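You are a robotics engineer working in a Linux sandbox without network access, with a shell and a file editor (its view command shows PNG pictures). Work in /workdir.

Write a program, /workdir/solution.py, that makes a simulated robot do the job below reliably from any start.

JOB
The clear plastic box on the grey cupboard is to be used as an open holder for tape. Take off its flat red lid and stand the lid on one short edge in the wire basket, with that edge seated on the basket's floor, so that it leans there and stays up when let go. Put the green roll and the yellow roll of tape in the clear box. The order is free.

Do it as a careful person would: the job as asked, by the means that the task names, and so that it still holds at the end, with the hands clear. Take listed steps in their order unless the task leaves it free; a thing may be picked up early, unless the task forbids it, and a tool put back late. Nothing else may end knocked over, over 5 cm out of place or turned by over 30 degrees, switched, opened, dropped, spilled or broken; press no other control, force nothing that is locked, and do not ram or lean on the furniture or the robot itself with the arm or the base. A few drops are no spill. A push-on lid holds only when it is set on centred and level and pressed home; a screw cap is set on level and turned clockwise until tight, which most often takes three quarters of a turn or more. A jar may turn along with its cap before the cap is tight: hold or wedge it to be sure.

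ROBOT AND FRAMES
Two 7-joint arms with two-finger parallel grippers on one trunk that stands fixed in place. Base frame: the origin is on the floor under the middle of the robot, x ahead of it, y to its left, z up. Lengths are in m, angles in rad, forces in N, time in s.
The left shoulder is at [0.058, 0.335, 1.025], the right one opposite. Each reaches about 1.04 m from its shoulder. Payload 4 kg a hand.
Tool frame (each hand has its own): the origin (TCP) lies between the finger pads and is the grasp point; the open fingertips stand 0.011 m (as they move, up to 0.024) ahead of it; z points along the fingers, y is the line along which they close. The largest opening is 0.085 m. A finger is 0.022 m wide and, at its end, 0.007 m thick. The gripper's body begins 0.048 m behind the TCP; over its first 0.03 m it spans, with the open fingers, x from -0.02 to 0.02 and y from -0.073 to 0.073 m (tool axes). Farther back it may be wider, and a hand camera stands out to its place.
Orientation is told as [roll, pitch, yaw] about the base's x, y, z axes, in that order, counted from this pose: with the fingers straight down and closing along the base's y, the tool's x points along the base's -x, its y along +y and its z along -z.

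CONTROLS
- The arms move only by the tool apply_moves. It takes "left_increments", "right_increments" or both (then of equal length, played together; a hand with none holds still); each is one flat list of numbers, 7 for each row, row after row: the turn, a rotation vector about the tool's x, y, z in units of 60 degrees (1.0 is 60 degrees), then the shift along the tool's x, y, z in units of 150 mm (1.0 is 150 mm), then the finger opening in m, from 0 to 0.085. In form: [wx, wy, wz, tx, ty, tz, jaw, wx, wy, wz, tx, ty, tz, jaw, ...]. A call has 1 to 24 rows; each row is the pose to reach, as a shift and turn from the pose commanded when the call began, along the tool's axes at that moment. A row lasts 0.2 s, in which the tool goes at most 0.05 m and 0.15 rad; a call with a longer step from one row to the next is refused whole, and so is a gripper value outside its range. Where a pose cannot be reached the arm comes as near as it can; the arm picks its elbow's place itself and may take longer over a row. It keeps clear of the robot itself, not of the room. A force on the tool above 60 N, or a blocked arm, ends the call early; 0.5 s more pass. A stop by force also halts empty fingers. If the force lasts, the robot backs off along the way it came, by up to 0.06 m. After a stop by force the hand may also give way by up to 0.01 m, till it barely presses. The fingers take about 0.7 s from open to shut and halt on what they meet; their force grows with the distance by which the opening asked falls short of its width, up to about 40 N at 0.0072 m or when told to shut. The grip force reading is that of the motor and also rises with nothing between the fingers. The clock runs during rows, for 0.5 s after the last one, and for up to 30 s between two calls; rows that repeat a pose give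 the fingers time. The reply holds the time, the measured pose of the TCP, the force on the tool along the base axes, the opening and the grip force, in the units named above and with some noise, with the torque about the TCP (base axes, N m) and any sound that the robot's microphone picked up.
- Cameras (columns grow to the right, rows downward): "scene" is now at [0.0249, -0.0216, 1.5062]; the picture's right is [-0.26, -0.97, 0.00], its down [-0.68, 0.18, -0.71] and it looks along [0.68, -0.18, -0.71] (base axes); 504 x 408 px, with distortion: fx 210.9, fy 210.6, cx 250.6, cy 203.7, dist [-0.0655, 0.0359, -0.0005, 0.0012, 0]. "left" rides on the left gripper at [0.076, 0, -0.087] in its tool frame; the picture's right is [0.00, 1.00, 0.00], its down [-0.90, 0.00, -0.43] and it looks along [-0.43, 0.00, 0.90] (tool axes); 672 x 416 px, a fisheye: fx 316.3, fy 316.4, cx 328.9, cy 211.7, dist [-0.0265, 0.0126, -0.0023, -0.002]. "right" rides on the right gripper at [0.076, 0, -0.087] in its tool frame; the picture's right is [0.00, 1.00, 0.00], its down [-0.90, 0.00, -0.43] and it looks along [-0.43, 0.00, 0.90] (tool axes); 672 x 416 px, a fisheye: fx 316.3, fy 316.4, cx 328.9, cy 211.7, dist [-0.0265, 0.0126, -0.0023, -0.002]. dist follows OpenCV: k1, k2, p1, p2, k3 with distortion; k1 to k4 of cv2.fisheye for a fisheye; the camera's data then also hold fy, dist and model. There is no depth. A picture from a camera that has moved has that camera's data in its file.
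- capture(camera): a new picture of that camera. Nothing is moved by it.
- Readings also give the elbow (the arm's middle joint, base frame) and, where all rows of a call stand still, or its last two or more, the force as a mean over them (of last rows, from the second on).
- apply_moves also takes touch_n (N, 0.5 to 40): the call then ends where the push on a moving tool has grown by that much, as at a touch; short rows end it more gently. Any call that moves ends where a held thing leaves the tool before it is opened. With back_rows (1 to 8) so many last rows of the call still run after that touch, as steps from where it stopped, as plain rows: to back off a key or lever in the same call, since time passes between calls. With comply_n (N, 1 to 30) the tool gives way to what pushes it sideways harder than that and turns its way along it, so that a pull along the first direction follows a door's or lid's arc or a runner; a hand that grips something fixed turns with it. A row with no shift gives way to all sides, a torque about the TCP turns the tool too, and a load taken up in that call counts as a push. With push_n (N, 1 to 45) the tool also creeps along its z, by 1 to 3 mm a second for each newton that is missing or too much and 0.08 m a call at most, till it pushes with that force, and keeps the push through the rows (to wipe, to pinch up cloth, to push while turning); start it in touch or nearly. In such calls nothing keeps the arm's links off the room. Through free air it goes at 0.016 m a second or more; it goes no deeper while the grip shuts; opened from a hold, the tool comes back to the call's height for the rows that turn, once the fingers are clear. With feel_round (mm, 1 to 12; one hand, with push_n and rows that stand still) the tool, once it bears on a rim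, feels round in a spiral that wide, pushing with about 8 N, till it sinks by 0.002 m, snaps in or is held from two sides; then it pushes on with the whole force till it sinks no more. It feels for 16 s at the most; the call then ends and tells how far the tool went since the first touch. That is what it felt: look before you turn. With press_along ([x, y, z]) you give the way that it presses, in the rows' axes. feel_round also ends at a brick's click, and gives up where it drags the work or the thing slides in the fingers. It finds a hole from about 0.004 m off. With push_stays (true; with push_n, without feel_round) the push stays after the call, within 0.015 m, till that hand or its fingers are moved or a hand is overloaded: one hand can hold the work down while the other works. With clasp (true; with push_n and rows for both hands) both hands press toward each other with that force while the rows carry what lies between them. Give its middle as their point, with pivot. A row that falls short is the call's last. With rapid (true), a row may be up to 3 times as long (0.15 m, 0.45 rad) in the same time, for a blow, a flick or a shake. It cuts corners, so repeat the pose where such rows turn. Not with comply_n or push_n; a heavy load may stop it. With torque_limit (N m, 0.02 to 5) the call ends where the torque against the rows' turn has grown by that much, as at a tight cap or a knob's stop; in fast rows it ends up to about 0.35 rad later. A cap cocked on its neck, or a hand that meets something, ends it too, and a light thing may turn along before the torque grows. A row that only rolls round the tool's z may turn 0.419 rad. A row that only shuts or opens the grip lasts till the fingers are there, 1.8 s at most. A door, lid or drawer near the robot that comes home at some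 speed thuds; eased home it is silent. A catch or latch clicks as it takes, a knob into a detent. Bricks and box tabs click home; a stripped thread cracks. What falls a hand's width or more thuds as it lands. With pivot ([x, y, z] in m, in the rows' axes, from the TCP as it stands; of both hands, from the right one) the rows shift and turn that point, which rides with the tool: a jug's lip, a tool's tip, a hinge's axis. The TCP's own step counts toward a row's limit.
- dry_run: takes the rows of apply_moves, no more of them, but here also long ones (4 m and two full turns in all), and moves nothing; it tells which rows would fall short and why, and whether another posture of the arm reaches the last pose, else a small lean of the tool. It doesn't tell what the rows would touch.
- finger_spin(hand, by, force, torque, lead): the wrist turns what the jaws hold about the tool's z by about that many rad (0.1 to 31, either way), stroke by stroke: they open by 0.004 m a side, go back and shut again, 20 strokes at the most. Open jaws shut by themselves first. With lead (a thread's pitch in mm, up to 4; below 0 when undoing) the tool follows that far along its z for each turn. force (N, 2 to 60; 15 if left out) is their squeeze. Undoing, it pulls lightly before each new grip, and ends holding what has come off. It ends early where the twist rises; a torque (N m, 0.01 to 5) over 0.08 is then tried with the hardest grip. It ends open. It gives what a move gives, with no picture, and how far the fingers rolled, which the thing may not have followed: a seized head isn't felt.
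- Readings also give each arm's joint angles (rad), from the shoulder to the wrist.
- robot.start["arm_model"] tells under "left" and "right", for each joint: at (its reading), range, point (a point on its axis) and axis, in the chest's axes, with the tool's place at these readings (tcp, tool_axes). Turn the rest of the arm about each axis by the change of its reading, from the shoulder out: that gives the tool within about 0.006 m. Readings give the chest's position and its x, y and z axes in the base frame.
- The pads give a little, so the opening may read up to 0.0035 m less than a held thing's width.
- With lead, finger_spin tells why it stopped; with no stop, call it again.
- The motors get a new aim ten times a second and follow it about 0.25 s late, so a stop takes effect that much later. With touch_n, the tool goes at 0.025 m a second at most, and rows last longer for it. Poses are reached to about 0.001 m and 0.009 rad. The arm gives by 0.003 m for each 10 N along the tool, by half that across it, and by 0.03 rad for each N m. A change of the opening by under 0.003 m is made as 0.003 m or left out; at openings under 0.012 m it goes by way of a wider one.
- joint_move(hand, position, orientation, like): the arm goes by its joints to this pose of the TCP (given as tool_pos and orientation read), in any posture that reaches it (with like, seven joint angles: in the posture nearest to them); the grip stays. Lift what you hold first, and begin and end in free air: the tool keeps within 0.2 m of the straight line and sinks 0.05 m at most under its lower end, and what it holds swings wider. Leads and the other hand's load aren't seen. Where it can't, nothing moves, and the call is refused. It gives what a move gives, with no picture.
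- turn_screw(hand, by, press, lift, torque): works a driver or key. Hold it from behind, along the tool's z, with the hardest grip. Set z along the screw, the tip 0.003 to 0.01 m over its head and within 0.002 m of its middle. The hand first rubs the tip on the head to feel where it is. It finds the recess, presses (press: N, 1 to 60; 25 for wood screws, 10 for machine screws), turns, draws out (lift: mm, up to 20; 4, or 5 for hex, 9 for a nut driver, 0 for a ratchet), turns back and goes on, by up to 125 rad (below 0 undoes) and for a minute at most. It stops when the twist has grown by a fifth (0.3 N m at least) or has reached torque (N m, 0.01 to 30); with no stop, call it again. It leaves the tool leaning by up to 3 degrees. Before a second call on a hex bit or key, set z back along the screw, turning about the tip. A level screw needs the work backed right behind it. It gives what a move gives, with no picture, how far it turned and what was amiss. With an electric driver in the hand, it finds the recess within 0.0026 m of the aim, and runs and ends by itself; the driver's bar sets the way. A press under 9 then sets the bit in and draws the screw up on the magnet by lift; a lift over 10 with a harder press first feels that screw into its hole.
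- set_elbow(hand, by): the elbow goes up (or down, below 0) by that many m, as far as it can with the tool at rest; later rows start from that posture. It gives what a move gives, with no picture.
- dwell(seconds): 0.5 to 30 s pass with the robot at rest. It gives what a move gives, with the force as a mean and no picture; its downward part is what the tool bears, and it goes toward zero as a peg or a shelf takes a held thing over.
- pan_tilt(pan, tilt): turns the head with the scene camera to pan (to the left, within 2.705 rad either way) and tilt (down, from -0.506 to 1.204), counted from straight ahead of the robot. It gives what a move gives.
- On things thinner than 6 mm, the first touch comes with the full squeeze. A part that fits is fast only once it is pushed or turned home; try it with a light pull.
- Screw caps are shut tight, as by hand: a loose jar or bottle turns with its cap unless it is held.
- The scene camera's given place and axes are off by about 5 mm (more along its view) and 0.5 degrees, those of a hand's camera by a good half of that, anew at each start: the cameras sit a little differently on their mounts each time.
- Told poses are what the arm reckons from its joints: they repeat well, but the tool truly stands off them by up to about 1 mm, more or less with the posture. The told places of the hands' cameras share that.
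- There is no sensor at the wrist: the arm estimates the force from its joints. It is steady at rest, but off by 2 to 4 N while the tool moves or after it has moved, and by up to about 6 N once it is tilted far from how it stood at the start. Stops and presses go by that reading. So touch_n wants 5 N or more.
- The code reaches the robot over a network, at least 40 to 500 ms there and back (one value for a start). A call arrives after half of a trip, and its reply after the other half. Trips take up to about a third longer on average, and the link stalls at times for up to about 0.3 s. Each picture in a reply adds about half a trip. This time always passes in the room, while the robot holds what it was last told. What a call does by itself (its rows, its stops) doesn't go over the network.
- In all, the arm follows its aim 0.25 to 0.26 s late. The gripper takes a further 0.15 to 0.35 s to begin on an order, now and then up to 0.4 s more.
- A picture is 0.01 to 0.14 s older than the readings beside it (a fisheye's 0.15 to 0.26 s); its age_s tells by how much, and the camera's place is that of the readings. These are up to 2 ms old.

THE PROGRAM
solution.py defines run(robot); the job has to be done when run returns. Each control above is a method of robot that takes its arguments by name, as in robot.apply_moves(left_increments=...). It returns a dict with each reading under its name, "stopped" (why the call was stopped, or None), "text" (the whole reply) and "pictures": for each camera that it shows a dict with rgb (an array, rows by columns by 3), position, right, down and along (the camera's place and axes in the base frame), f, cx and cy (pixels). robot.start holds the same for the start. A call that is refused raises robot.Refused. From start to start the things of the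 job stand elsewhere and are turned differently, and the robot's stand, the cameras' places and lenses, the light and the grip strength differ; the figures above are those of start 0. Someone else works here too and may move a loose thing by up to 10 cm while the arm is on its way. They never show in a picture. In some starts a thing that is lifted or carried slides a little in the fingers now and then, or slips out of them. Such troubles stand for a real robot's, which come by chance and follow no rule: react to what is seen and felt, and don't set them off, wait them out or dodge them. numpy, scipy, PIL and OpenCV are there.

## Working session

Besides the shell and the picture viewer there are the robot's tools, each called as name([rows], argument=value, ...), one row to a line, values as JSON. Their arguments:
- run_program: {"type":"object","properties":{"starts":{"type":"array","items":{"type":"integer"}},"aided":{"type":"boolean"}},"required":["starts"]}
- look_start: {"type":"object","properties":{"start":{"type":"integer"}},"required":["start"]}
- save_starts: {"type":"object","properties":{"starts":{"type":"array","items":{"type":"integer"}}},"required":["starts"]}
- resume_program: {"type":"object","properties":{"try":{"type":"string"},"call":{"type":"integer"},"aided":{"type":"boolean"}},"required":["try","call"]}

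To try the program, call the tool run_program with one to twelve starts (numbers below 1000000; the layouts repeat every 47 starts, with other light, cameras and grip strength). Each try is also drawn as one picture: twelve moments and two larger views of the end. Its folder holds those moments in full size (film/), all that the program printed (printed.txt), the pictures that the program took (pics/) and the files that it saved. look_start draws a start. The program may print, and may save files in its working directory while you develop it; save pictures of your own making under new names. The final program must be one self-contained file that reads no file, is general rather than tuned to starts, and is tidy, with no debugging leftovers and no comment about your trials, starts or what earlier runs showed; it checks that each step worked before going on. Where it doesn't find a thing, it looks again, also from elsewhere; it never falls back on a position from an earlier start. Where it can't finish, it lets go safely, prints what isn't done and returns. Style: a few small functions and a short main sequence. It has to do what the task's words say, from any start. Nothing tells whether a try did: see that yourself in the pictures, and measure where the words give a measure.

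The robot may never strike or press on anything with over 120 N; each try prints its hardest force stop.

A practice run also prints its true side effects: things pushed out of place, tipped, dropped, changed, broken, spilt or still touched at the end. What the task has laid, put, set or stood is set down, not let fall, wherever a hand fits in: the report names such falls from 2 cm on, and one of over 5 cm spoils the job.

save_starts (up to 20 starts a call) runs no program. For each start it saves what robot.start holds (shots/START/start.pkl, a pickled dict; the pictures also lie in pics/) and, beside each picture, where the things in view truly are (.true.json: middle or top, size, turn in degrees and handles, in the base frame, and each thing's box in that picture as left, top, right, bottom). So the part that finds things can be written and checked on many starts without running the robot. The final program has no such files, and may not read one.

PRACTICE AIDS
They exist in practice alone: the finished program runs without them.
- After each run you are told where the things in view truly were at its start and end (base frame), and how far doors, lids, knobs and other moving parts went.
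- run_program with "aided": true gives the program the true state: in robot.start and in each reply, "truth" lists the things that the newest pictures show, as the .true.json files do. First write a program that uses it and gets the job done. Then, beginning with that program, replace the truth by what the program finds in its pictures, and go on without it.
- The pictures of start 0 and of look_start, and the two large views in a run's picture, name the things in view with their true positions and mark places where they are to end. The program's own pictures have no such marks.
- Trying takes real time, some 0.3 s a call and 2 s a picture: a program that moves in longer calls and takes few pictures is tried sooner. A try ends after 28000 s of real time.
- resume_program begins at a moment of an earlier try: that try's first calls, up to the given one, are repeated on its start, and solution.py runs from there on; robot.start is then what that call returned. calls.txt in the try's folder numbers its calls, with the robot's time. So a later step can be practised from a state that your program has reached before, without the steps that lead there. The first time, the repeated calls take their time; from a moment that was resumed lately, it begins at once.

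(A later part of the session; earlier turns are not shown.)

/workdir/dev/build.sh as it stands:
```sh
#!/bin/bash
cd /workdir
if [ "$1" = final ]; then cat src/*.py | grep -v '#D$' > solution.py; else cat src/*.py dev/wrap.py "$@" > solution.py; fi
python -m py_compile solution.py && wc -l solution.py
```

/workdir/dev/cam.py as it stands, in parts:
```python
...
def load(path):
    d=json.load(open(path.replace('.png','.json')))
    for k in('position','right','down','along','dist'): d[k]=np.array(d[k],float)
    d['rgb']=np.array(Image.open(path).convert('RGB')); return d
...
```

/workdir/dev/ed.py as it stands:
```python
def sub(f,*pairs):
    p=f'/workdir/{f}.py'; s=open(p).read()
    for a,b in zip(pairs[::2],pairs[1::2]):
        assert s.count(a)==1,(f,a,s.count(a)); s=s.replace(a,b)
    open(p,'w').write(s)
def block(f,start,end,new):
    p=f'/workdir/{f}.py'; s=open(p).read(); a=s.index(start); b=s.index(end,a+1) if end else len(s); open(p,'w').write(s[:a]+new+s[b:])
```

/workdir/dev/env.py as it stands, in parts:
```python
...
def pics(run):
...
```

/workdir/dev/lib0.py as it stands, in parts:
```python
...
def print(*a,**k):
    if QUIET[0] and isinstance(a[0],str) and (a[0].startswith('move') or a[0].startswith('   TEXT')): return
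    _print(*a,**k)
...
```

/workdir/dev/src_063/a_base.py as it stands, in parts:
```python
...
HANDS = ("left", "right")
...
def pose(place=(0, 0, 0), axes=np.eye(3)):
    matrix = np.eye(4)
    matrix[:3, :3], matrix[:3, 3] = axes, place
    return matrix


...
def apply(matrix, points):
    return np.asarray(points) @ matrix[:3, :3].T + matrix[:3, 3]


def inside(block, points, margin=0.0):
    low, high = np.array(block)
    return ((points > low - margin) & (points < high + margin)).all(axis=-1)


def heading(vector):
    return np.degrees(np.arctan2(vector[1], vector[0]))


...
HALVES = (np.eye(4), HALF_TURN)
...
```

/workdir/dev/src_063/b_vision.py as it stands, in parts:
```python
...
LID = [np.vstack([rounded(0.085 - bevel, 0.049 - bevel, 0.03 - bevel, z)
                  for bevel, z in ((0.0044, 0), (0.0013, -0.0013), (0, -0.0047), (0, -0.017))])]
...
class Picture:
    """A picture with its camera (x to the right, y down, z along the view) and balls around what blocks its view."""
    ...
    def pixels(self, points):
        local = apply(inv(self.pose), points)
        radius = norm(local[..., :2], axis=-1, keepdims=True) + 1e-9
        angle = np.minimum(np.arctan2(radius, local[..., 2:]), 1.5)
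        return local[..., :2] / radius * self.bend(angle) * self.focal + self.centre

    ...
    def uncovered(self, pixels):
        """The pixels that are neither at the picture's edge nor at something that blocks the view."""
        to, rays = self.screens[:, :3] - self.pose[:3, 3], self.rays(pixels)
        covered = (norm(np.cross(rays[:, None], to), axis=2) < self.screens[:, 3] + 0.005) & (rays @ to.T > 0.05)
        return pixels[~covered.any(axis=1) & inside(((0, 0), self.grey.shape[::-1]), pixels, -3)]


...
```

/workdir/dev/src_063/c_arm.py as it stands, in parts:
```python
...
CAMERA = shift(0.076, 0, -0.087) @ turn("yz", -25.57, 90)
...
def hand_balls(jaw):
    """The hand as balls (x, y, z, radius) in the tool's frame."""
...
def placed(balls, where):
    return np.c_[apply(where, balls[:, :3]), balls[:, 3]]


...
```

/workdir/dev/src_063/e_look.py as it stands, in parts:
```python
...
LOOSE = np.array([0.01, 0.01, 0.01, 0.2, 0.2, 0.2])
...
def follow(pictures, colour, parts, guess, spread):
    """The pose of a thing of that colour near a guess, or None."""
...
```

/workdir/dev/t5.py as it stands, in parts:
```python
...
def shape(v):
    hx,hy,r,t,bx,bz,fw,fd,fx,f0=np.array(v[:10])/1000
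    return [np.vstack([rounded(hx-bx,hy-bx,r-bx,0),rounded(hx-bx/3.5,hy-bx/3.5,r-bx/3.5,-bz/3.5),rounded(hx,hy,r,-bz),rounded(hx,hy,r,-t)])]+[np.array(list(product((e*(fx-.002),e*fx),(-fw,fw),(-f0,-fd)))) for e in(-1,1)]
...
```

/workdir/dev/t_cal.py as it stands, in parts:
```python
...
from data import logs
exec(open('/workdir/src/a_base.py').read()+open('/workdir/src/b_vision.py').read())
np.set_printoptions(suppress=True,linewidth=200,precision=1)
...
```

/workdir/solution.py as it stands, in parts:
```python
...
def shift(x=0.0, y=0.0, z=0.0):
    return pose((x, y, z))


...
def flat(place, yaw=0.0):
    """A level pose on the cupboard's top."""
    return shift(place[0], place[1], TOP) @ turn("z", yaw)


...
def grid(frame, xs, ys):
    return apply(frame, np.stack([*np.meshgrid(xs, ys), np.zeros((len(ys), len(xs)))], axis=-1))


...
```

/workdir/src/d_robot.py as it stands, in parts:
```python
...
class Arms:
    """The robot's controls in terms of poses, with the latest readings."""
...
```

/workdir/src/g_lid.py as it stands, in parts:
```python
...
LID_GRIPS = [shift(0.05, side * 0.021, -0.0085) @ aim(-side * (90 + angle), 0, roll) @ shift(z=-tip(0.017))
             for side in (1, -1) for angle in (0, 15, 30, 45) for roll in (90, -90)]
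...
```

View /workdir/m.png

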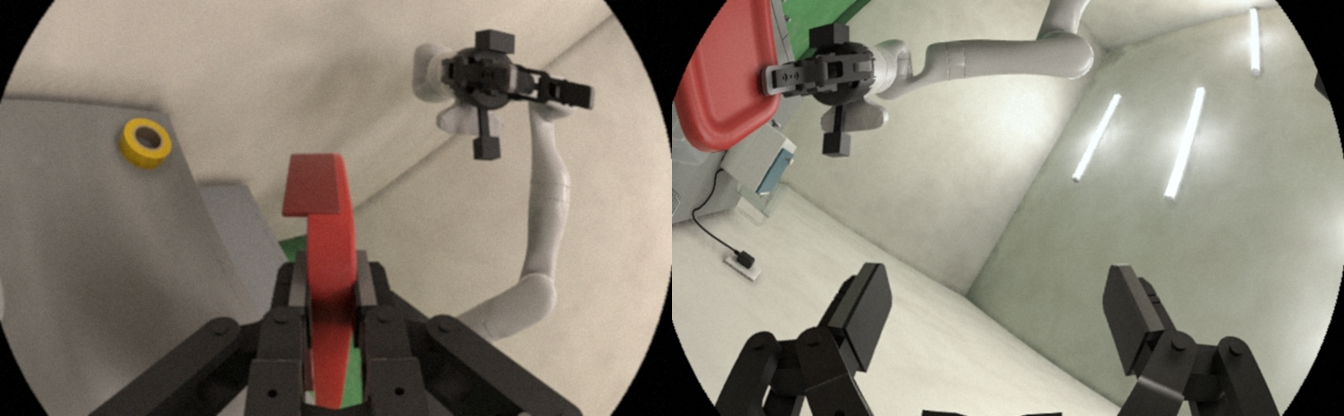

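```bash
cd /workdir && python - <<'EOF'
import numpy as np, json, glob, cv2
from PIL import Image
for f in sorted(glob.glob('runs/074_*/pics/000_left.png')+glob.glob('runs/074_*/pics/000_right.png')):
    a=np.asarray(Image.open(f).convert('RGB')).astype(float).mean(2); j=json.load(open(f[:-3]+'json'))
    a=cv2.GaussianBlur(a,(0,0),0.6)
    yy,xx=np.mgrid[:416,:672]; r=np.hypot(xx-j['cx'],yy-j['cy'])
    prof=[np.percentile(a[(r>=k)&(r<k+1)],80) for k in range(330,372)]
    d=np.diff(prof); k=330+d.argmin()+1
    print(f[5:19],f[-9:],round(j['f'],1),round(j['cx']),round(j['cy']),k,round(k/j['f'],3),np.round(prof[k-335:k-325]))
EOF
```

```text
074_start2025/ _left.png 316.3 329 212 346 1.094 [152. 151. 153. 154. 141.  84.  27.   3.   2.   2.]
074_start2025/ right.png 316.3 329 212 347 1.097 [142. 144. 145. 134.  83.  29.   4.   0.   1.   1.]
074_start2030/ _left.png 316.3 329 212 347 1.097 [161. 162. 163. 149.  92.  30.   3.   1.   1.   1.]
074_start2030/ right.png 316.3 329 212 347 1.097 [150. 151. 151. 138.  82.  25.   3.   1.   2.   2.]
074_start2039/ _left.png 316.3 329 212 347 1.097 [177. 178. 174. 157. 116.  64.  18.   2.   1.   1.]
074_start2039/ right.png 316.3 329 212 347 1.097 [168. 169. 169. 152. 100.  39.   5.   1.   1.   1.]
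074_start2048/ _left.png 316.3 329 212 346 1.094 [153. 153. 154. 154. 142.  82.  23.   2.   0.   1.]
074_start2048/ right.png 316.3 329 212 347 1.097 [148. 149. 150. 138.  83.  25.   2.   1.   1.   1.]
074_start2051/ _left.png 316.3 329 212 346 1.094 [196. 196. 197. 198. 181. 107.  33.   4.   1.   1.]
074_start2051/ right.png 316.3 329 212 347 1.097 [152. 153. 153. 143.  88.  31.   4.   0.   1.   1.]
074_start2060/ _left.png 316.3 329 212 347 1.097 [131. 131. 131. 118.  83.  37.   8.   2.   2.   2.]
074_start2060/ right.png 316.3 329 212 347 1.097 [177. 178. 177. 165. 112.  52.  10.   1.   1.   1.]
```

```bash
cd /workdir && cat > /tmp/chk.py <<'EOF'
import pickle,glob
src=''.join(l for f in sorted(glob.glob('/workdir/src/*.py')) for l in open(f) if not l.rstrip().endswith('#D'))
exec(src)
P=pickle.load(open('/workdir/runs/074_start2039/pics.pkl','rb'))
_b=best_fit
def best_fit(fits,least):
    fits=list(fits); print([ (f[0][:3,3].round(4),round(heading(f[0][:,0]),1),f[0][2,:3].round(2),round(float(f[1]),2)) for f in fits]); return _b(fits,least)
st=pickle.load(open('/workdir/runs/074_start2039/start.pkl','rb'))
class R: start=st
A=Arms(R)
lid0=None
for i in (17,19,21):
    ps=[Picture(P[i][2]),Picture(P[i+1][2])]
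    tools=[p.pose@inv(CAMERA) for p in ps]
    sc=np.vstack([placed(hand_balls(w),t) for w,t in zip((0.0164,0.085),tools)])
    for p,h in zip(ps,HANDS): p.screens=sc; p.pose=p.pose@A.mount[h]
    tr=[t for t in P[i][3] if t['name']=='lid'][0]
    g=min((tools[0]@inv(h@g) for g in LID_GRIPS for h in HALVES),key=lambda L:norm(apply(L,[0,0,-0.0085])-tr['centre'])-0.01*L[2,2])
    L=follow(ps,'red',LID,g,LOOSE); print(tr['centre'],None if L is None else apply(L,[0,0,-0.0085]).round(4))
EOF
python /tmp/chk.py; python - <<'EOF'
exec(open('/workdir/dev/ed.py').read())
sub('src/b_vision','''        return pixels[~covered.any(axis=1) & inside(((0, 0), self.grey.shape[::-1]), pixels, -3)]
''','''        in_lens = norm((pixels - self.centre) / self.focal, axis=1) < (1.08 if self.fisheye else np.inf)
        return pixels[in_lens & ~covered.any(axis=1) & inside(((0, 0), self.grey.shape[::-1]), pixels, -3)]
''','''neither at the picture's edge nor at something''','''neither at the edge of picture or lens nor at something''')
EOF
python /tmp/chk.py
```

```text
[(array([ 0.5581, -0.0988,  0.9534]), np.float64(-29.4), array([0.64, 0.19, 0.75]), 0.45)]
[0.558, -0.116, 0.941] None
[(array([ 0.558 , -0.0997,  0.9534]), np.float64(-29.5), array([0.64, 0.19, 0.75]), 0.46)]
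[0.558, -0.116, 0.941] None
[(array([ 0.5541, -0.0993,  0.9496]), np.float64(-27.5), array([0.63, 0.19, 0.75]), 0.43)]
[0.556, -0.113, 0.938] None
[(array([ 0.5527, -0.115 ,  0.9467]), np.float64(-0.4), array([0.72, 0.06, 0.69]), 0.85)]
[0.558, -0.116, 0.941] [ 0.5588 -0.1142  0.9408]
[(array([ 0.5527, -0.116 ,  0.9467]), np.float64(-0.1), array([0.72, 0.06, 0.69]), 0.8)]
[0.558, -0.116, 0.941] [ 0.5588 -0.1152  0.9409]
[(array([ 0.5504, -0.1102,  0.9441]), np.float64(-9.0), array([0.71, 0.14, 0.69]), 0.85)]
[0.556, -0.113, 0.938] [ 0.5566 -0.1095  0.9383]
```

```bash
cd /workdir && dev/build.sh final && awk 'length>120' solution.py; grep -n "note(\|traceback\|#D\|in_basket\|open(" solution.py; python -m pyflakes solution.py 2>&1 | head; cp solution.py dev/final_075.py; cp -r src dev/src_075
```

```text
1543 solution.py
1022:def plans_to_open(scene):
1135:    tipped, grip = cheapest(plans_to_open(scene), "the box is out of reach")
python3.13: No module named pyflakes
```

run_program(starts=[3035,3038,3047,3046,3051,3053,3010,3014,3019,3026,3031,3042])

```text
start 3035: the program ran to its end; ended at 468 s after 220 calls; force stops 0; side effects: none; picture: runs/075_start3035/film.png
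truly, at the start (base frame, m): store box middle [0.789, 0.114, 0.83], turned 51.0 degrees; lid middle [0.789, 0.114, 0.859], turned 51.0 degrees; wire basket middle [0.701, 0.223, 0.83], turned 119.0 degrees; insulating tape middle [0.77, 0.393, 0.809], turned -53.0 degrees; insulating tape middle [0.686, -0.07, 0.809], turned 34.0 degrees
truly, at the end (base frame, m): store box middle [0.789, 0.114, 0.83], turned 51.0 degrees; lid middle [0.707, 0.191, 0.901], turned 26.0 degrees; wire basket middle [0.701, 0.222, 0.83], turned 119.0 degrees; insulating tape middle [0.81, 0.144, 0.813], turned -7.0 degrees; insulating tape middle [0.767, 0.084, 0.813], turned -68.0 degrees; buffed ring middle [0.76, 0.281, 0.801], turned 161.0 degrees; buffed ring middle [0.79, 0.3, 0.801], turned 61.0 degrees; buffed ring middle [0.801, 0.335, 0.801], turned -39.0 degrees; cleaner timer dial middle [0.91, 0.414, 0.862], turned to 0.0 degrees (shut 0.0, open 150.0); cleaner lid middle [1.007, 0.388, 0.926], turned to -0.0 degrees (shut 0.0, open 105.0); ultrasonic cleaner middle [1.0, 0.393, 0.861], turned -129.0 degrees
truly, parts that move: cleaner timer dial turns from 0 (shut) to 150 (open) degrees: 0 at the start, 0 to 0 on the way, 0 at the end; cleaner lid turns from 0 (shut) to 105 (open) degrees: -0 at the start, -0 to -0 on the way, -0 at the end; cleaner start key slides from 0 (shut) to 2 (open) mm: -0 at the start, -0 to -0 on the way, -0 at the end; top drawer slides from 0 (shut) to 315 (open) mm: 0 at the start, 0 to 0 on the way, 0 at the end; right low cupboard door turns from 0 (shut) to 108 (open) degrees: 0 at the start, 0 to 0 on the way, 0 at the end; left low cupboard door turns from 0 (shut) to 108 (open) degrees: 0 at the start, 0 to 0 on the way,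 0 at the end
The job is done.

start 3038: the program ran to its end; ended at 521 s after 277 calls; force stops 0; side effects: none; picture: runs/075_start3038/film.png
truly, at the start (base frame, m): store box middle [0.831, -0.104, 0.83], turned 40.0 degrees; lid middle [0.831, -0.104, 0.859], turned 40.0 degrees; wire basket middle [0.926, 0.017, 0.83], turned -140.0 degrees; insulating tape middle [0.65, -0.04, 0.809], turned -151.0 degrees; insulating tape middle [0.59, -0.174, 0.809], turned 155.0 degrees
truly, at the end (base frame, m): store box middle [0.868, -0.107, 0.83], turned 45.0 degrees; lid middle [0.907, 0.014, 0.9], turned -55.0 degrees; wire basket middle [0.934, 0.027, 0.83], turned -134.0 degrees; insulating tape middle [0.894, -0.084, 0.813], turned 155.0 degrees; insulating tape middle [0.895, -0.078, 0.832], turned 137.0 degrees; buffed ring middle [0.836, 0.065, 0.801], turned 150.0 degrees; buffed ring middle [0.869, 0.078, 0.801], turned 50.0 degrees; buffed ring middle [0.888, 0.11, 0.801], turned -50.0 degrees; cleaner timer dial middle [1.01, 0.166, 0.862], turned to 0.0 degrees (shut 0.0, open 150.0); cleaner lid middle [1.099, 0.121, 0.926], turned to -0.0 degrees (shut 0.0, open 105.0); ultrasonic cleaner middle [1.094, 0.127, 0.861], turned -140.0 degrees; cleaner start key middle [1.072, 0.204, 0.856], slid to -0.0 (shut 0.0, open 0.002)
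truly, parts that move: cleaner lid turns from 0 (shut) to 105 (open) degrees: -0 at the start, -0 to -0 on the way, -0 at the end; cleaner timer dial turns from 0 (shut) to 150 (open) degrees: 0 at the start, 0 to 0 on the way, 0 at the end; cleaner start key slides from 0 (shut) to 2 (open) mm: -0 at the start, -0 to -0 on the way, -0 at the end; right low cupboard door turns from 0 (shut) to 108 (open) degrees: 0 at the start, 0 to 0 on the way, 0 at the end; top drawer slides from 0 (shut) to 315 (open) mm: 0 at the start, 0 to 0 on the way, 0 at the end
Trouble: the fingers missed the yellow roll
Trouble: the next thing to take is out of reach
Trouble: the next thing to take is out of reach
The job is done.

start 3047: the program ran to its end; ended at 499 s after 254 calls; force stops 0; side effects: none; picture: runs/075_start3047/film.png
truly, at the start (base frame, m): store box middle [0.598, -0.575, 0.83], turned 4.0 degrees; lid middle [0.598, -0.575, 0.859], turned 4.0 degrees; wire basket middle [0.73, -0.716, 0.83], turned 12.0 degrees; insulating tape middle [0.612, -0.417, 0.809], turned -11.0 degrees; insulating tape middle [0.349, -0.678, 0.809], turned 2.0 degrees
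truly, at the end (base frame, m): store box middle [0.599, -0.556, 0.83], turned 25.0 degrees; lid middle [0.76, -0.72, 0.901], turned -82.0 degrees; wire basket middle [0.73, -0.717, 0.83], turned 12.0 degrees; insulating tape middle [0.634, -0.538, 0.813], turned 15.0 degrees; insulating tape middle [0.567, -0.574, 0.813], turned -43.0 degrees; buffed ring middle [0.701, -0.44, 0.801], turned 114.0 degrees; buffed ring middle [0.735, -0.449, 0.801], turned 14.0 degrees; buffed ring middle [0.768, -0.434, 0.801], turned -86.0 degrees; cleaner timer dial middle [0.901, -0.459, 0.862], turned to 0.0 degrees (shut 0.0, open 150.0); cleaner lid middle [0.947, -0.547, 0.926], turned to -0.0 degrees (shut 0.0, open 105.0); ultrasonic cleaner middle [0.947, -0.539, 0.861], turned -176.0 degrees; cleaner start key middle [0.973, -0.464, 0.856], slid to -0.0 (shut 0.0, open 0.002)
truly, parts that move: cleaner timer dial turns from 0 (shut) to 150 (open) degrees: 0 at the start, 0 to 0 on the way, 0 at the end; cleaner lid turns from 0 (shut) to 105 (open) degrees: -0 at the start, -0 to -0 on the way, -0 at the end; cleaner start key slides from 0 (shut) to 2 (open) mm: -0 at the start, -0 to -0 on the way, -0 at the end; right low cupboard door turns from 0 (shut) to 108 (open) degrees: 0 at the start, 0 to 0 on the way, 0 at the end
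The job is done.

start 3046: the program ran to its end; ended at 378 s after 207 calls; force stops 0; side effects: none; picture: runs/075_start3046/film.png
truly, at the start (base frame, m): store box middle [0.795, -0.049, 0.83], turned 39.0 degrees; lid middle [0.795, -0.049, 0.859], turned 39.0 degrees; wire basket middle [0.848, 0.237, 0.83], turned 41.0 degrees; insulating tape middle [0.865, -0.137, 0.809], turned 56.0 degrees; insulating tape middle [0.464, -0.124, 0.809], turned 30.0 degrees
truly, at the end (base frame, m): store box middle [0.793, -0.048, 0.83], turned 38.0 degrees; lid middle [0.873, 0.245, 0.901], turned 130.0 degrees; wire basket middle [0.847, 0.233, 0.83], turned 43.0 degrees; insulating tape middle [0.822, -0.026, 0.813], turned 11.0 degrees; insulating tape middle [0.765, -0.067, 0.813], turned 142.0 degrees; buffed ring middle [0.801, 0.12, 0.801], turned 149.0 degrees; buffed ring middle [0.834, 0.132, 0.801], turned 49.0 degrees; buffed ring middle [0.853, 0.164, 0.801], turned -51.0 degrees; cleaner timer dial middle [0.975, 0.219, 0.862], turned to 0.0 degrees (shut 0.0, open 150.0); cleaner lid middle [1.064, 0.173, 0.926], turned to -0.0 degrees (shut 0.0, open 105.0); ultrasonic cleaner middle [1.059, 0.18, 0.861], turned -141.0 degrees
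truly, parts that move: cleaner timer dial turns from 0 (shut) to 150 (open) degrees: 0 at the start, 0 to 0 on the way, 0 at the end; cleaner lid turns from 0 (shut) to 105 (open) degrees: -0 at the start, -0 to -0 on the way, -0 at the end; right low cupboard door turns from 0 (shut) to 108 (open) degrees: 0 at the start, 0 to 0 on the way, 0 at the end; cleaner start key slides from 0 (shut) to 2 (open) mm: -0 at the start, -0 to -0 on the way, -0 at the end; top drawer slides from 0 (shut) to 315 (open) mm: 0 at the start, 0 to 0 on the way, 0 at the end; second drawer slides from 0 (shut) to 315 (open) mm: 0 at the start, 0 to 0 on the way, 0 at the end
The job is done.

start 3051: the program ran to its end; ended at 503 s after 245 calls; force stops 0; side effects: none; picture: runs/075_start3051/film.png
truly, at the start (base frame, m): store box middle [0.762, -0.042, 0.83], turned 41.0 degrees; lid middle [0.762, -0.042, 0.859], turned 41.0 degrees; wire basket middle [0.92, 0.031, 0.83], turned -14.0 degrees; insulating tape middle [0.687, 0.118, 0.809], turned 128.0 degrees; insulating tape middle [0.488, -0.131, 0.809], turned 64.0 degrees
truly, at the end (base frame, m): store box middle [0.761, -0.041, 0.83], turned 41.0 degrees; lid middle [0.891, 0.029, 0.9], turned -91.0 degrees; wire basket middle [0.92, 0.031, 0.83], turned -14.0 degrees; insulating tape middle [0.784, -0.018, 0.813], turned 115.0 degrees; insulating tape middle [0.733, -0.063, 0.813], turned -169.0 degrees; buffed ring middle [0.762, 0.127, 0.801], turned 151.0 degrees; buffed ring middle [0.795, 0.141, 0.801], turned 51.0 degrees; buffed ring middle [0.812, 0.173, 0.801], turned -49.0 degrees; cleaner timer dial middle [0.933, 0.233, 0.862], turned to 0.0 degrees (shut 0.0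, open 150.0); cleaner lid middle [1.024, 0.19, 0.926], turned to -0.0 degrees (shut 0.0, open 105.0); ultrasonic cleaner middle [1.018, 0.197, 0.861], turned -139.0 degrees; cleaner start key middle [0.994, 0.272, 0.856], slid to -0.0 (shut 0.0, open 0.002)
truly, parts that move: cleaner timer dial turns from 0 (shut) to 150 (open) degrees: 0 at the start, 0 to 0 on the way, 0 at the end; cleaner lid turns from 0 (shut) to 105 (open) degrees: -0 at the start, -0 to -0 on the way, -0 at the end; cleaner start key slides from 0 (shut) to 2 (open) mm: -0 at the start, -0 to -0 on the way, -0 at the end; right low cupboard door turns from 0 (shut) to 108 (open) degrees: 0 at the start, 0 to 0 on the way, 0 at the end; top drawer slides from 0 (shut) to 315 (open) mm: 0 at the start, 0 to 0 on the way, 0 at the end
Trouble: the right hand did not get there: stopped in row 4 (right hand): the held thing left the tool; the commanded pose is now the measured one
Trouble: the fingers missed the yellow roll
The job is done.

start 3053: the program ran to its end; ended at 497 s after 253 calls; force stops 0; side effects: none; picture: runs/075_start3053/film.png
truly, at the start (base frame, m): store box middle [0.74, -0.04, 0.83], turned 43.0 degrees; lid middle [0.74, -0.04, 0.859], turned 43.0 degrees; wire basket middle [0.624, 0.044, 0.83], turned 180.0 degrees; insulating tape middle [0.627, -0.141, 0.809], turned 142.0 degrees; insulating tape middle [0.53, -0.206, 0.809], turned 42.0 degrees; buffed ring middle [0.735, 0.13, 0.801], turned 153.0 degrees
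truly, at the end (base frame, m): store box middle [0.741, -0.038, 0.83], turned 44.0 degrees; lid middle [0.653, 0.054, 0.901], turned -89.0 degrees; wire basket middle [0.624, 0.045, 0.83], turned 180.0 degrees; insulating tape middle [0.768, -0.01, 0.813], turned 115.0 degrees; insulating tape middle [0.716, -0.064, 0.813], turned -77.0 degrees; buffed ring middle [0.735, 0.13, 0.801], turned 153.0 degrees; buffed ring middle [0.767, 0.144, 0.801], turned 53.0 degrees; buffed ring middle [0.784, 0.177, 0.801], turned -47.0 degrees; cleaner timer dial middle [0.903, 0.24, 0.862], turned to 0.0 degrees (shut 0.0, open 150.0); cleaner lid middle [0.995, 0.2, 0.926], turned to -0.0 degrees (shut 0.0, open 105.0); cleaner start key middle [0.963, 0.282, 0.856], slid to -0.0 (shut 0.0, open 0.002); ultrasonic cleaner middle [0.989, 0.207, 0.861], turned -137.0 degrees
truly, parts that move: cleaner timer dial turns from 0 (shut) to 150 (open) degrees: 0 at the start, 0 to 0 on the way, 0 at the end; cleaner lid turns from 0 (shut) to 105 (open) degrees: -0 at the start, -0 to -0 on the way, -0 at the end; cleaner start key slides from 0 (shut) to 2 (open) mm: -0 at the start, -0 to -0 on the way, -0 at the end; top drawer slides from 0 (shut) to 315 (open) mm: 0 at the start, 0 to 0 on the way, 0 at the end; right low cupboard door turns from 0 (shut) to 108 (open) degrees: 0 at the start, 0 to 0 on the way, 0 at the end; second drawer slides from 0 (shut) to 315 (open) mm: 0 at the start, 0 to 0 on the way, 0 at the end
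The job is done.

start 3010: the program ran to its end; ended at 399 s after 189 calls; force stops 0; side effects: none; picture: runs/075_start3010/film.png
truly, at the start (base frame, m): store box middle [0.777, -0.028, 0.83], turned 41.0 degrees; lid middle [0.777, -0.028, 0.859], turned 41.0 degrees; wire basket middle [0.961, 0.015, 0.83], turned 94.0 degrees; insulating tape middle [0.62, 0.018, 0.809], turned -17.0 degrees; insulating tape middle [0.538, -0.137, 0.809], turned -170.0 degrees
truly, at the end (base frame, m): store box middle [0.777, -0.028, 0.83], turned 40.0 degrees; lid middle [0.952, -0.013, 0.901], turned 1.0 degrees; wire basket middle [0.959, 0.016, 0.83], turned 94.0 degrees; insulating tape middle [0.802, -0.007, 0.813], turned -68.0 degrees; insulating tape middle [0.75, -0.05, 0.813], turned -48.0 degrees; buffed ring middle [0.778, 0.142, 0.801], turned 151.0 degrees; buffed ring middle [0.811, 0.155, 0.801], turned 51.0 degrees; buffed ring middle [0.829, 0.187, 0.801], turned -49.0 degrees; cleaner timer dial middle [0.95, 0.246, 0.862], turned to 0.0 degrees (shut 0.0, open 150.0); cleaner lid middle [1.04, 0.203, 0.926], turned to -0.0 degrees (shut 0.0, open 105.0); ultrasonic cleaner middle [1.034, 0.21, 0.861], turned -139.0 degrees; cleaner start key middle [1.011, 0.285, 0.856], slid to -0.0 (shut 0.0, open 0.002)
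truly, parts that move: cleaner timer dial turns from 0 (shut) to 150 (open) degrees: 0 at the start, 0 to 0 on the way, 0 at the end; cleaner lid turns from 0 (shut) to 105 (open) degrees: -0 at the start, -0 to -0 on the way, -0 at the end; cleaner start key slides from 0 (shut) to 2 (open) mm: -0 at the start, -0 to -0 on the way, -0 at the end; right low cupboard door turns from 0 (shut) to 108 (open) degrees: 0 at the start, 0 to 0 on the way, 0 at the end; top drawer slides from 0 (shut) to 315 (open) mm: 0 at the start, 0 to 0 on the way, 0 at the end
The job is done.

start 3014: the program ran to its end; ended at 551 s after 250 calls; force stops 0; side effects: none; picture: runs/075_start3014/film.png
truly, at the start (base frame, m): store box middle [0.741, 0.055, 0.83], turned 50.0 degrees; lid middle [0.741, 0.055, 0.859], turned 50.0 degrees; wire basket middle [0.857, 0.014, 0.83], turned -133.0 degrees; insulating tape middle [0.688, -0.067, 0.809], turned 47.0 degrees; insulating tape middle [0.519, -0.05, 0.809], turned -113.0 degrees; buffed ring middle [0.716, 0.223, 0.801], turned 160.0 degrees
truly, at the end (base frame, m): store box middle [0.742, 0.055, 0.83], turned 50.0 degrees; lid middle [0.831, 0.0, 0.901], turned -49.0 degrees; wire basket middle [0.857, 0.014, 0.83], turned -133.0 degrees; insulating tape middle [0.766, 0.086, 0.813], turned 14.0 degrees; insulating tape middle [0.718, 0.025, 0.813], turned -160.0 degrees; buffed ring middle [0.716, 0.223, 0.801], turned 160.0 degrees; buffed ring middle [0.746, 0.241, 0.801], turned 60.0 degrees; buffed ring middle [0.759, 0.275, 0.801], turned -40.0 degrees; cleaner timer dial middle [0.87, 0.352, 0.862], turned to 0.0 degrees (shut 0.0, open 150.0); cleaner lid middle [0.966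, 0.324, 0.926], turned to -0.0 degrees (shut 0.0, open 105.0); cleaner start key middle [0.924, 0.4, 0.856], slid to -0.0 (shut 0.0, open 0.002); ultrasonic cleaner middle [0.959, 0.329, 0.861], turned -130.0 degrees
truly, parts that move: cleaner timer dial turns from 0 (shut) to 150 (open) degrees: 0 at the start, 0 to 0 on the way, 0 at the end; cleaner lid turns from 0 (shut) to 105 (open) degrees: -0 at the start, -0 to -0 on the way, -0 at the end; cleaner start key slides from 0 (shut) to 2 (open) mm: -0 at the start, -0 to -0 on the way, -0 at the end; top drawer slides from 0 (shut) to 315 (open) mm: 0 at the start, 0 to 0 on the way, 0 at the end; right low cupboard door turns from 0 (shut) to 108 (open) degrees: 0 at the start, 0 to 0 on the way, 0 at the end
The job is done.

start 3019: the program ran to its end; ended at 435 s after 226 calls; force stops 0; side effects: none; picture: runs/075_start3019/film.png
truly, at the start (base frame, m): store box middle [0.806, -0.094, 0.83], turned 42.0 degrees; lid middle [0.806, -0.094, 0.859], turned 42.0 degrees; wire basket middle [0.896, 0.031, 0.83], turned -138.0 degrees; insulating tape middle [0.772, 0.129, 0.809], turned -172.0 degrees; insulating tape middle [0.678, -0.194, 0.809], turned -137.0 degrees
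truly, at the end (base frame, m): store box middle [0.8, -0.095, 0.83], turned 42.0 degrees; lid middle [0.868, 0.02, 0.901], turned -53.0 degrees; wire basket middle [0.896, 0.032, 0.83], turned -138.0 degrees; insulating tape middle [0.83, -0.071, 0.813], turned 133.0 degrees; insulating tape middle [0.771, -0.119, 0.813], turned 90.0 degrees; buffed ring middle [0.804, 0.076, 0.801], turned 152.0 degrees; buffed ring middle [0.837, 0.089, 0.801], turned 52.0 degrees; buffed ring middle [0.854, 0.122, 0.801], turned -48.0 degrees; cleaner timer dial middle [0.974, 0.183, 0.862], turned to 0.0 degrees (shut 0.0, open 150.0); cleaner lid middle [1.065, 0.142, 0.926], turned to -0.0 degrees (shut 0.0, open 105.0); cleaner start key middle [1.034, 0.224, 0.856], slid to -0.0 (shut 0.0, open 0.002); ultrasonic cleaner middle [1.059, 0.148, 0.861], turned -138.0 degrees
truly, parts that move: cleaner timer dial turns from 0 (shut) to 150 (open) degrees: 0 at the start, 0 to 0 on the way, 0 at the end; cleaner lid turns from 0 (shut) to 105 (open) degrees: -0 at the start, -0 to -0 on the way, -0 at the end; cleaner start key slides from 0 (shut) to 2 (open) mm: -0 at the start, -0 to -0 on the way, -0 at the end; right low cupboard door turns from 0 (shut) to 108 (open) degrees: 0 at the start, 0 to 0 on the way, 0 at the end
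The job is done.

start 3026: the program ran to its end; ended at 332 s after 187 calls; force stops 0; side effects: none; picture: runs/075_start3026/film.png
truly, at the start (base frame, m): store box middle [0.813, 0.024, 0.83], turned 50.0 degrees; lid middle [0.813, 0.024, 0.859], turned 50.0 degrees; wire basket middle [0.93, -0.053, 0.83], turned -146.0 degrees; insulating tape middle [0.559, 0.006, 0.809], turned -45.0 degrees; insulating tape middle [0.78, -0.156, 0.809], turned -16.0 degrees
truly, at the end (base frame, m): store box middle [0.786, -0.003, 0.83], turned 49.0 degrees; lid middle [0.902, -0.061, 0.901], turned -59.0 degrees; wire basket middle [0.931, -0.052, 0.83], turned -146.0 degrees; insulating tape middle [0.811, 0.025, 0.813], turned -98.0 degrees; insulating tape middle [0.763, -0.029, 0.813], turned -97.0 degrees; buffed ring middle [0.789, 0.192, 0.801], turned 160.0 degrees; buffed ring middle [0.819, 0.209, 0.801], turned 60.0 degrees; buffed ring middle [0.832, 0.244, 0.801], turned -40.0 degrees; cleaner timer dial middle [0.943, 0.32, 0.862], turned to 0.0 degrees (shut 0.0, open 150.0); cleaner lid middle [1.039, 0.291, 0.926], turned to -0.0 degrees (shut 0.0, open 105.0); cleaner start key middle [0.998, 0.368, 0.856], slid to -0.0 (shut 0.0, open 0.002); ultrasonic cleaner middle [1.032, 0.297, 0.861], turned -130.0 degrees
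truly, parts that move: cleaner timer dial turns from 0 (shut) to 150 (open) degrees: 0 at the start, 0 to 0 on the way, 0 at the end; cleaner lid turns from 0 (shut) to 105 (open) degrees: -0 at the start, -0 to -0 on the way, -0 at the end; cleaner start key slides from 0 (shut) to 2 (open) mm: -0 at the start, -0 to -0 on the way, -0 at the end; right low cupboard door turns from 0 (shut) to 108 (open) degrees: 0 at the start, 0 to 0 on the way, 0 at the end
The job is done.

start 3031: the program ran to its end; ended at 454 s after 215 calls; force stops 0; side effects: none; picture: runs/075_start3031/film.png
truly, at the start (base frame, m): store box middle [0.768, -0.086, 0.83], turned 40.0 degrees; lid middle [0.768, -0.086, 0.859], turned 40.0 degrees; wire basket middle [0.901, -0.168, 0.83], turned -76.0 degrees; insulating tape middle [0.65, 0.064, 0.809], turned 81.0 degrees; insulating tape middle [0.458, -0.127, 0.809], turned -158.0 degrees
truly, at the end (base frame, m): store box middle [0.767, -0.084, 0.83], turned 39.0 degrees; lid middle [0.883, -0.143, 0.901], turned -159.0 degrees; wire basket middle [0.9, -0.168, 0.83], turned -75.0 degrees; insulating tape middle [0.797, -0.06, 0.813], turned 77.0 degrees; insulating tape middle [0.739, -0.106, 0.813], turned -18.0 degrees; buffed ring middle [0.773, 0.084, 0.801], turned 150.0 degrees; buffed ring middle [0.806, 0.096, 0.801], turned 50.0 degrees; buffed ring middle [0.824, 0.128, 0.801], turned -50.0 degrees; cleaner timer dial middle [0.947, 0.184, 0.862], turned to 0.0 degrees (shut 0.0, open 150.0); cleaner lid middle [1.036, 0.139, 0.926], turned to -0.0 degrees (shut 0.0, open 105.0); ultrasonic cleaner middle [1.031, 0.146, 0.861], turned -140.0 degrees; cleaner start key middle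 [1.009, 0.222, 0.856], slid to -0.0 (shut 0.0, open 0.002)
truly, parts that move: cleaner timer dial turns from 0 (shut) to 150 (open) degrees: 0 at the start, 0 to 0 on the way, 0 at the end; cleaner lid turns from 0 (shut) to 105 (open) degrees: -0 at the start, -0 to -0 on the way, -0 at the end; cleaner start key slides from 0 (shut) to 2 (open) mm: -0 at the start, -0 to -0 on the way, -0 at the end; right low cupboard door turns from 0 (shut) to 108 (open) degrees: 0 at the start, 0 to 0 on the way, 0 at the end; top drawer slides from 0 (shut) to 315 (open) mm: 0 at the start, 0 to 0 on the way, 0 at the end
Trouble: the fingers missed the yellow roll
The job is done.

start 3042: the program ran to its end; ended at 453 s after 225 calls; force stops 0; side effects: none; picture: runs/075_start3042/film.png
truly, at the start (base frame, m): store box middle [0.757, -0.025, 0.83], turned 45.0 degrees; lid middle [0.757, -0.025, 0.859], turned 45.0 degrees; wire basket middle [0.893, 0.059, 0.83], turned -36.0 degrees; insulating tape middle [0.587, -0.001, 0.809], turned 139.0 degrees; insulating tape middle [0.624, -0.178, 0.809], turned 124.0 degrees
truly, at the end (base frame, m): store box middle [0.757, -0.025, 0.83], turned 45.0 degrees; lid middle [0.864, 0.068, 0.9], turned -118.0 degrees; wire basket middle [0.893, 0.059, 0.83], turned -36.0 degrees; insulating tape middle [0.782, 0.003, 0.813], turned 154.0 degrees; insulating tape middle [0.731, -0.049, 0.813], turned -94.0 degrees; buffed ring middle [0.746, 0.144, 0.801], turned 155.0 degrees; buffed ring middle [0.778, 0.159, 0.801], turned 55.0 degrees; buffed ring middle [0.793, 0.193, 0.801], turned -45.0 degrees; cleaner timer dial middle [0.91, 0.26, 0.862], turned to 0.0 degrees (shut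 0.0, open 150.0); cleaner lid middle [1.003, 0.223, 0.926], turned to -0.0 degrees (shut 0.0, open 105.0); cleaner start key middle [0.969, 0.303, 0.856], slid to -0.0 (shut 0.0, open 0.002); ultrasonic cleaner middle [0.997, 0.229, 0.861], turned -135.0 degrees
truly, parts that move: cleaner timer dial turns from 0 (shut) to 150 (open) degrees: 0 at the start, 0 to 0 on the way, 0 at the end; cleaner lid turns from 0 (shut) to 105 (open) degrees: -0 at the start, -0 to -0 on the way, -0 at the end; cleaner start key slides from 0 (shut) to 2 (open) mm: -0 at the start, -0 to -0 on the way, -0 at the end; top drawer slides from 0 (shut) to 315 (open) mm: 0 at the start, 0 to 0 on the way, 0 at the end; right low cupboard door turns from 0 (shut) to 108 (open) degrees: 0 at the start, 0 to 0 on the way, 0 at the end
The job is done.
```

```bash
cd /workdir && cat /tmp/m.py; python /tmp/m.py 075; cut -c1-150 runs/075_start3038/calls.txt | sed -n 1,12p
```

```text
import glob,json,sys,numpy as np,cv2
from PIL import Image
tiles=[]
for d in sorted(sum((glob.glob(f'runs/{r}_*') for r in sys.argv[1:]),[])):
    im=np.array(Image.open(sorted(glob.glob(d+'/pics/*_left.png'))[-1]).convert('RGB')); f=im.astype(int)
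    m=((f[...,0]>1.8*f[...,1])&(f[...,0]>1.8*f[...,2])&(f[...,0]>60)).astype(np.uint8)
    n,l,st,c=cv2.connectedComponentsWithStats(m); i=1+st[1:,4].argmax(); x=int(np.clip((c[i][0]+380)/2-150,0,372))
    t=cv2.resize(im[0:260,x:x+300],(255,221),interpolation=cv2.INTER_AREA).copy(); cv2.putText(t,d.split('start')[1],(3,14),0,.5,(255,255,255),1); tiles.append(t)
while len(tiles)%6: tiles.append(tiles[0]*0)
Image.fromarray(np.vstack([np.hstack(tiles[i:i+6]) for i in range(0,len(tiles),6)])).save('/workdir/ends.png')
1 3.7 s joint_move
2 6.3 s joint_move
3 9.0 s joint_move
4 9.8 s apply_moves
5 13.1 s joint_move
6 16.0 s joint_move
7 18.7 s joint_move
8 19.5 s apply_moves
9 20.6 s dwell
10 20.7 s capture
11 21.9 s dwell
12 22.0 s capture
```

View /workdir/ends.png

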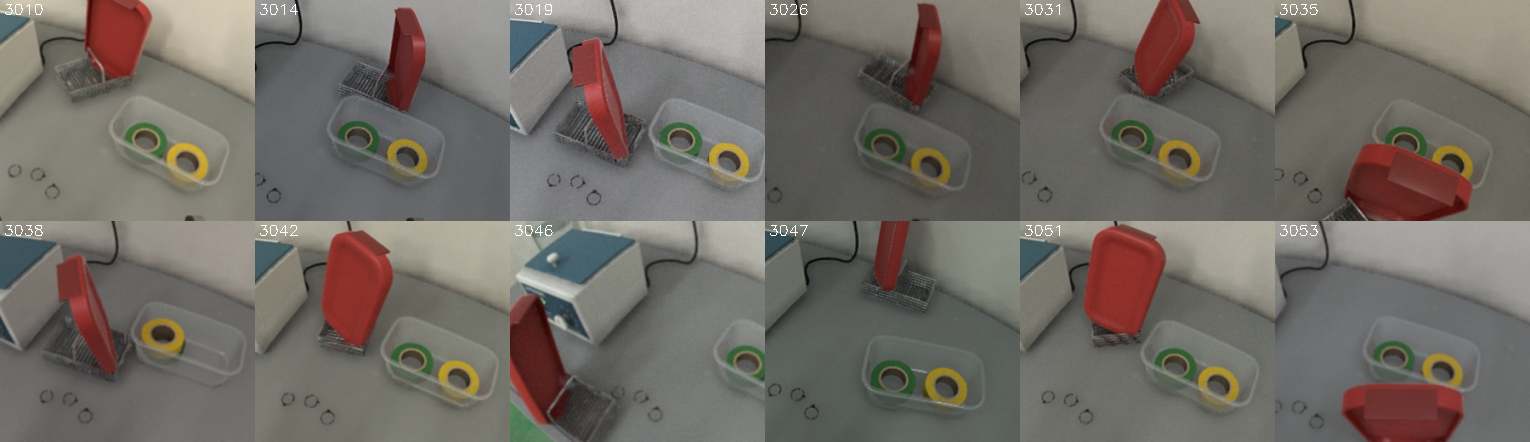

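View /workdir/runs/075_start3038/film.png

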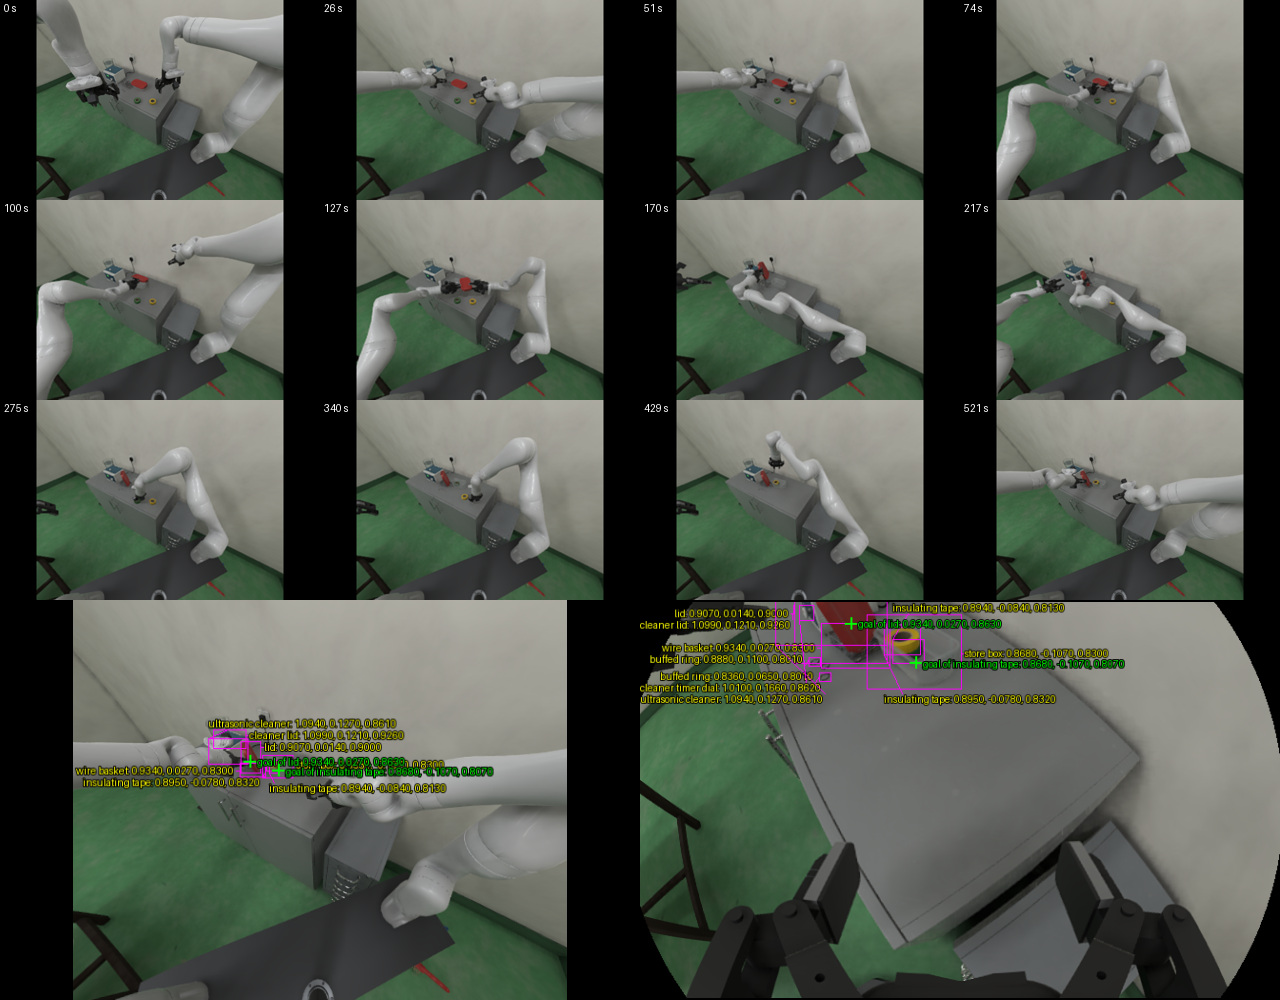

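```bash
cd /workdir && ls runs/075_start3038/pics/*.png | xargs -n1 basename | tr '\n' ' '; ls runs/075_start3038 runs/075_start3038/film; python - <<'EOF'
import glob,json,numpy as np,cv2
from PIL import Image
src=open('/workdir/solution.py').read(); exec(src)
tiles=[]
for f in sorted(glob.glob('/workdir/runs/075_start3038/pics/*.png'))[3:]:
    j=json.load(open(f[:-3]+'json')); im=np.array(Image.open(f).convert('RGB')); j['rgb']=im
    p=Picture(j)
    room=flat([0.831,-0.104],40)
    pts=grid(room@shift(z=0.03),np.arange(0.26,-0.3,-0.0022),np.arange(-0.15,0.22,0.0022))
    px=p.pixels(pts).astype(np.float32)
    t=cv2.remap(im,px[...,0],px[...,1],cv2.INTER_LINEAR); cv2.putText(t,f.split('/')[-1][:-4],(3,14),0,.5,(255,255,0),1); tiles.append(t)
tiles=tiles[6:]
while len(tiles)%6: tiles.append(tiles[0]*0)
Image.fromarray(np.vstack([np.hstack(tiles[i:i+6]) for i in range(0,len(tiles),6)])).save('/workdir/m.png')
EOF
```

```text
000_left.png 000_right.png 000_scene.png 013_left.png 015_right.png 025_left.png 027_right.png 041_left.png 043_right.png 063_left.png 065_right.png 080_left.png 083_right.png 107_left.png 109_right.png 124_left.png 126_right.png 130_left.png 132_right.png 137_left.png 139_right.png 146_left.png 149_right.png 165_left.png 167_right.png 177_right.png 186_right.png 204_left.png 206_right.png 216_right.png 235_left.png 237_right.png 247_right.png 255_right.png 261_left.png 280_left.png 283_right.png 300_left.png 302_right.png 319_left.png 321_right.png runs/075_start3038:
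calls.txt
film
film.png
pics
printed.txt
solution.py

runs/075_start3038/film:
00_0s.png
01_26s.png
02_51s.png
03_74s.png
04_100s.png
05_127s.png
06_170s.png
07_217s.png
08_275s.png
09_340s.png
10_429s.png
11_521s.png
```

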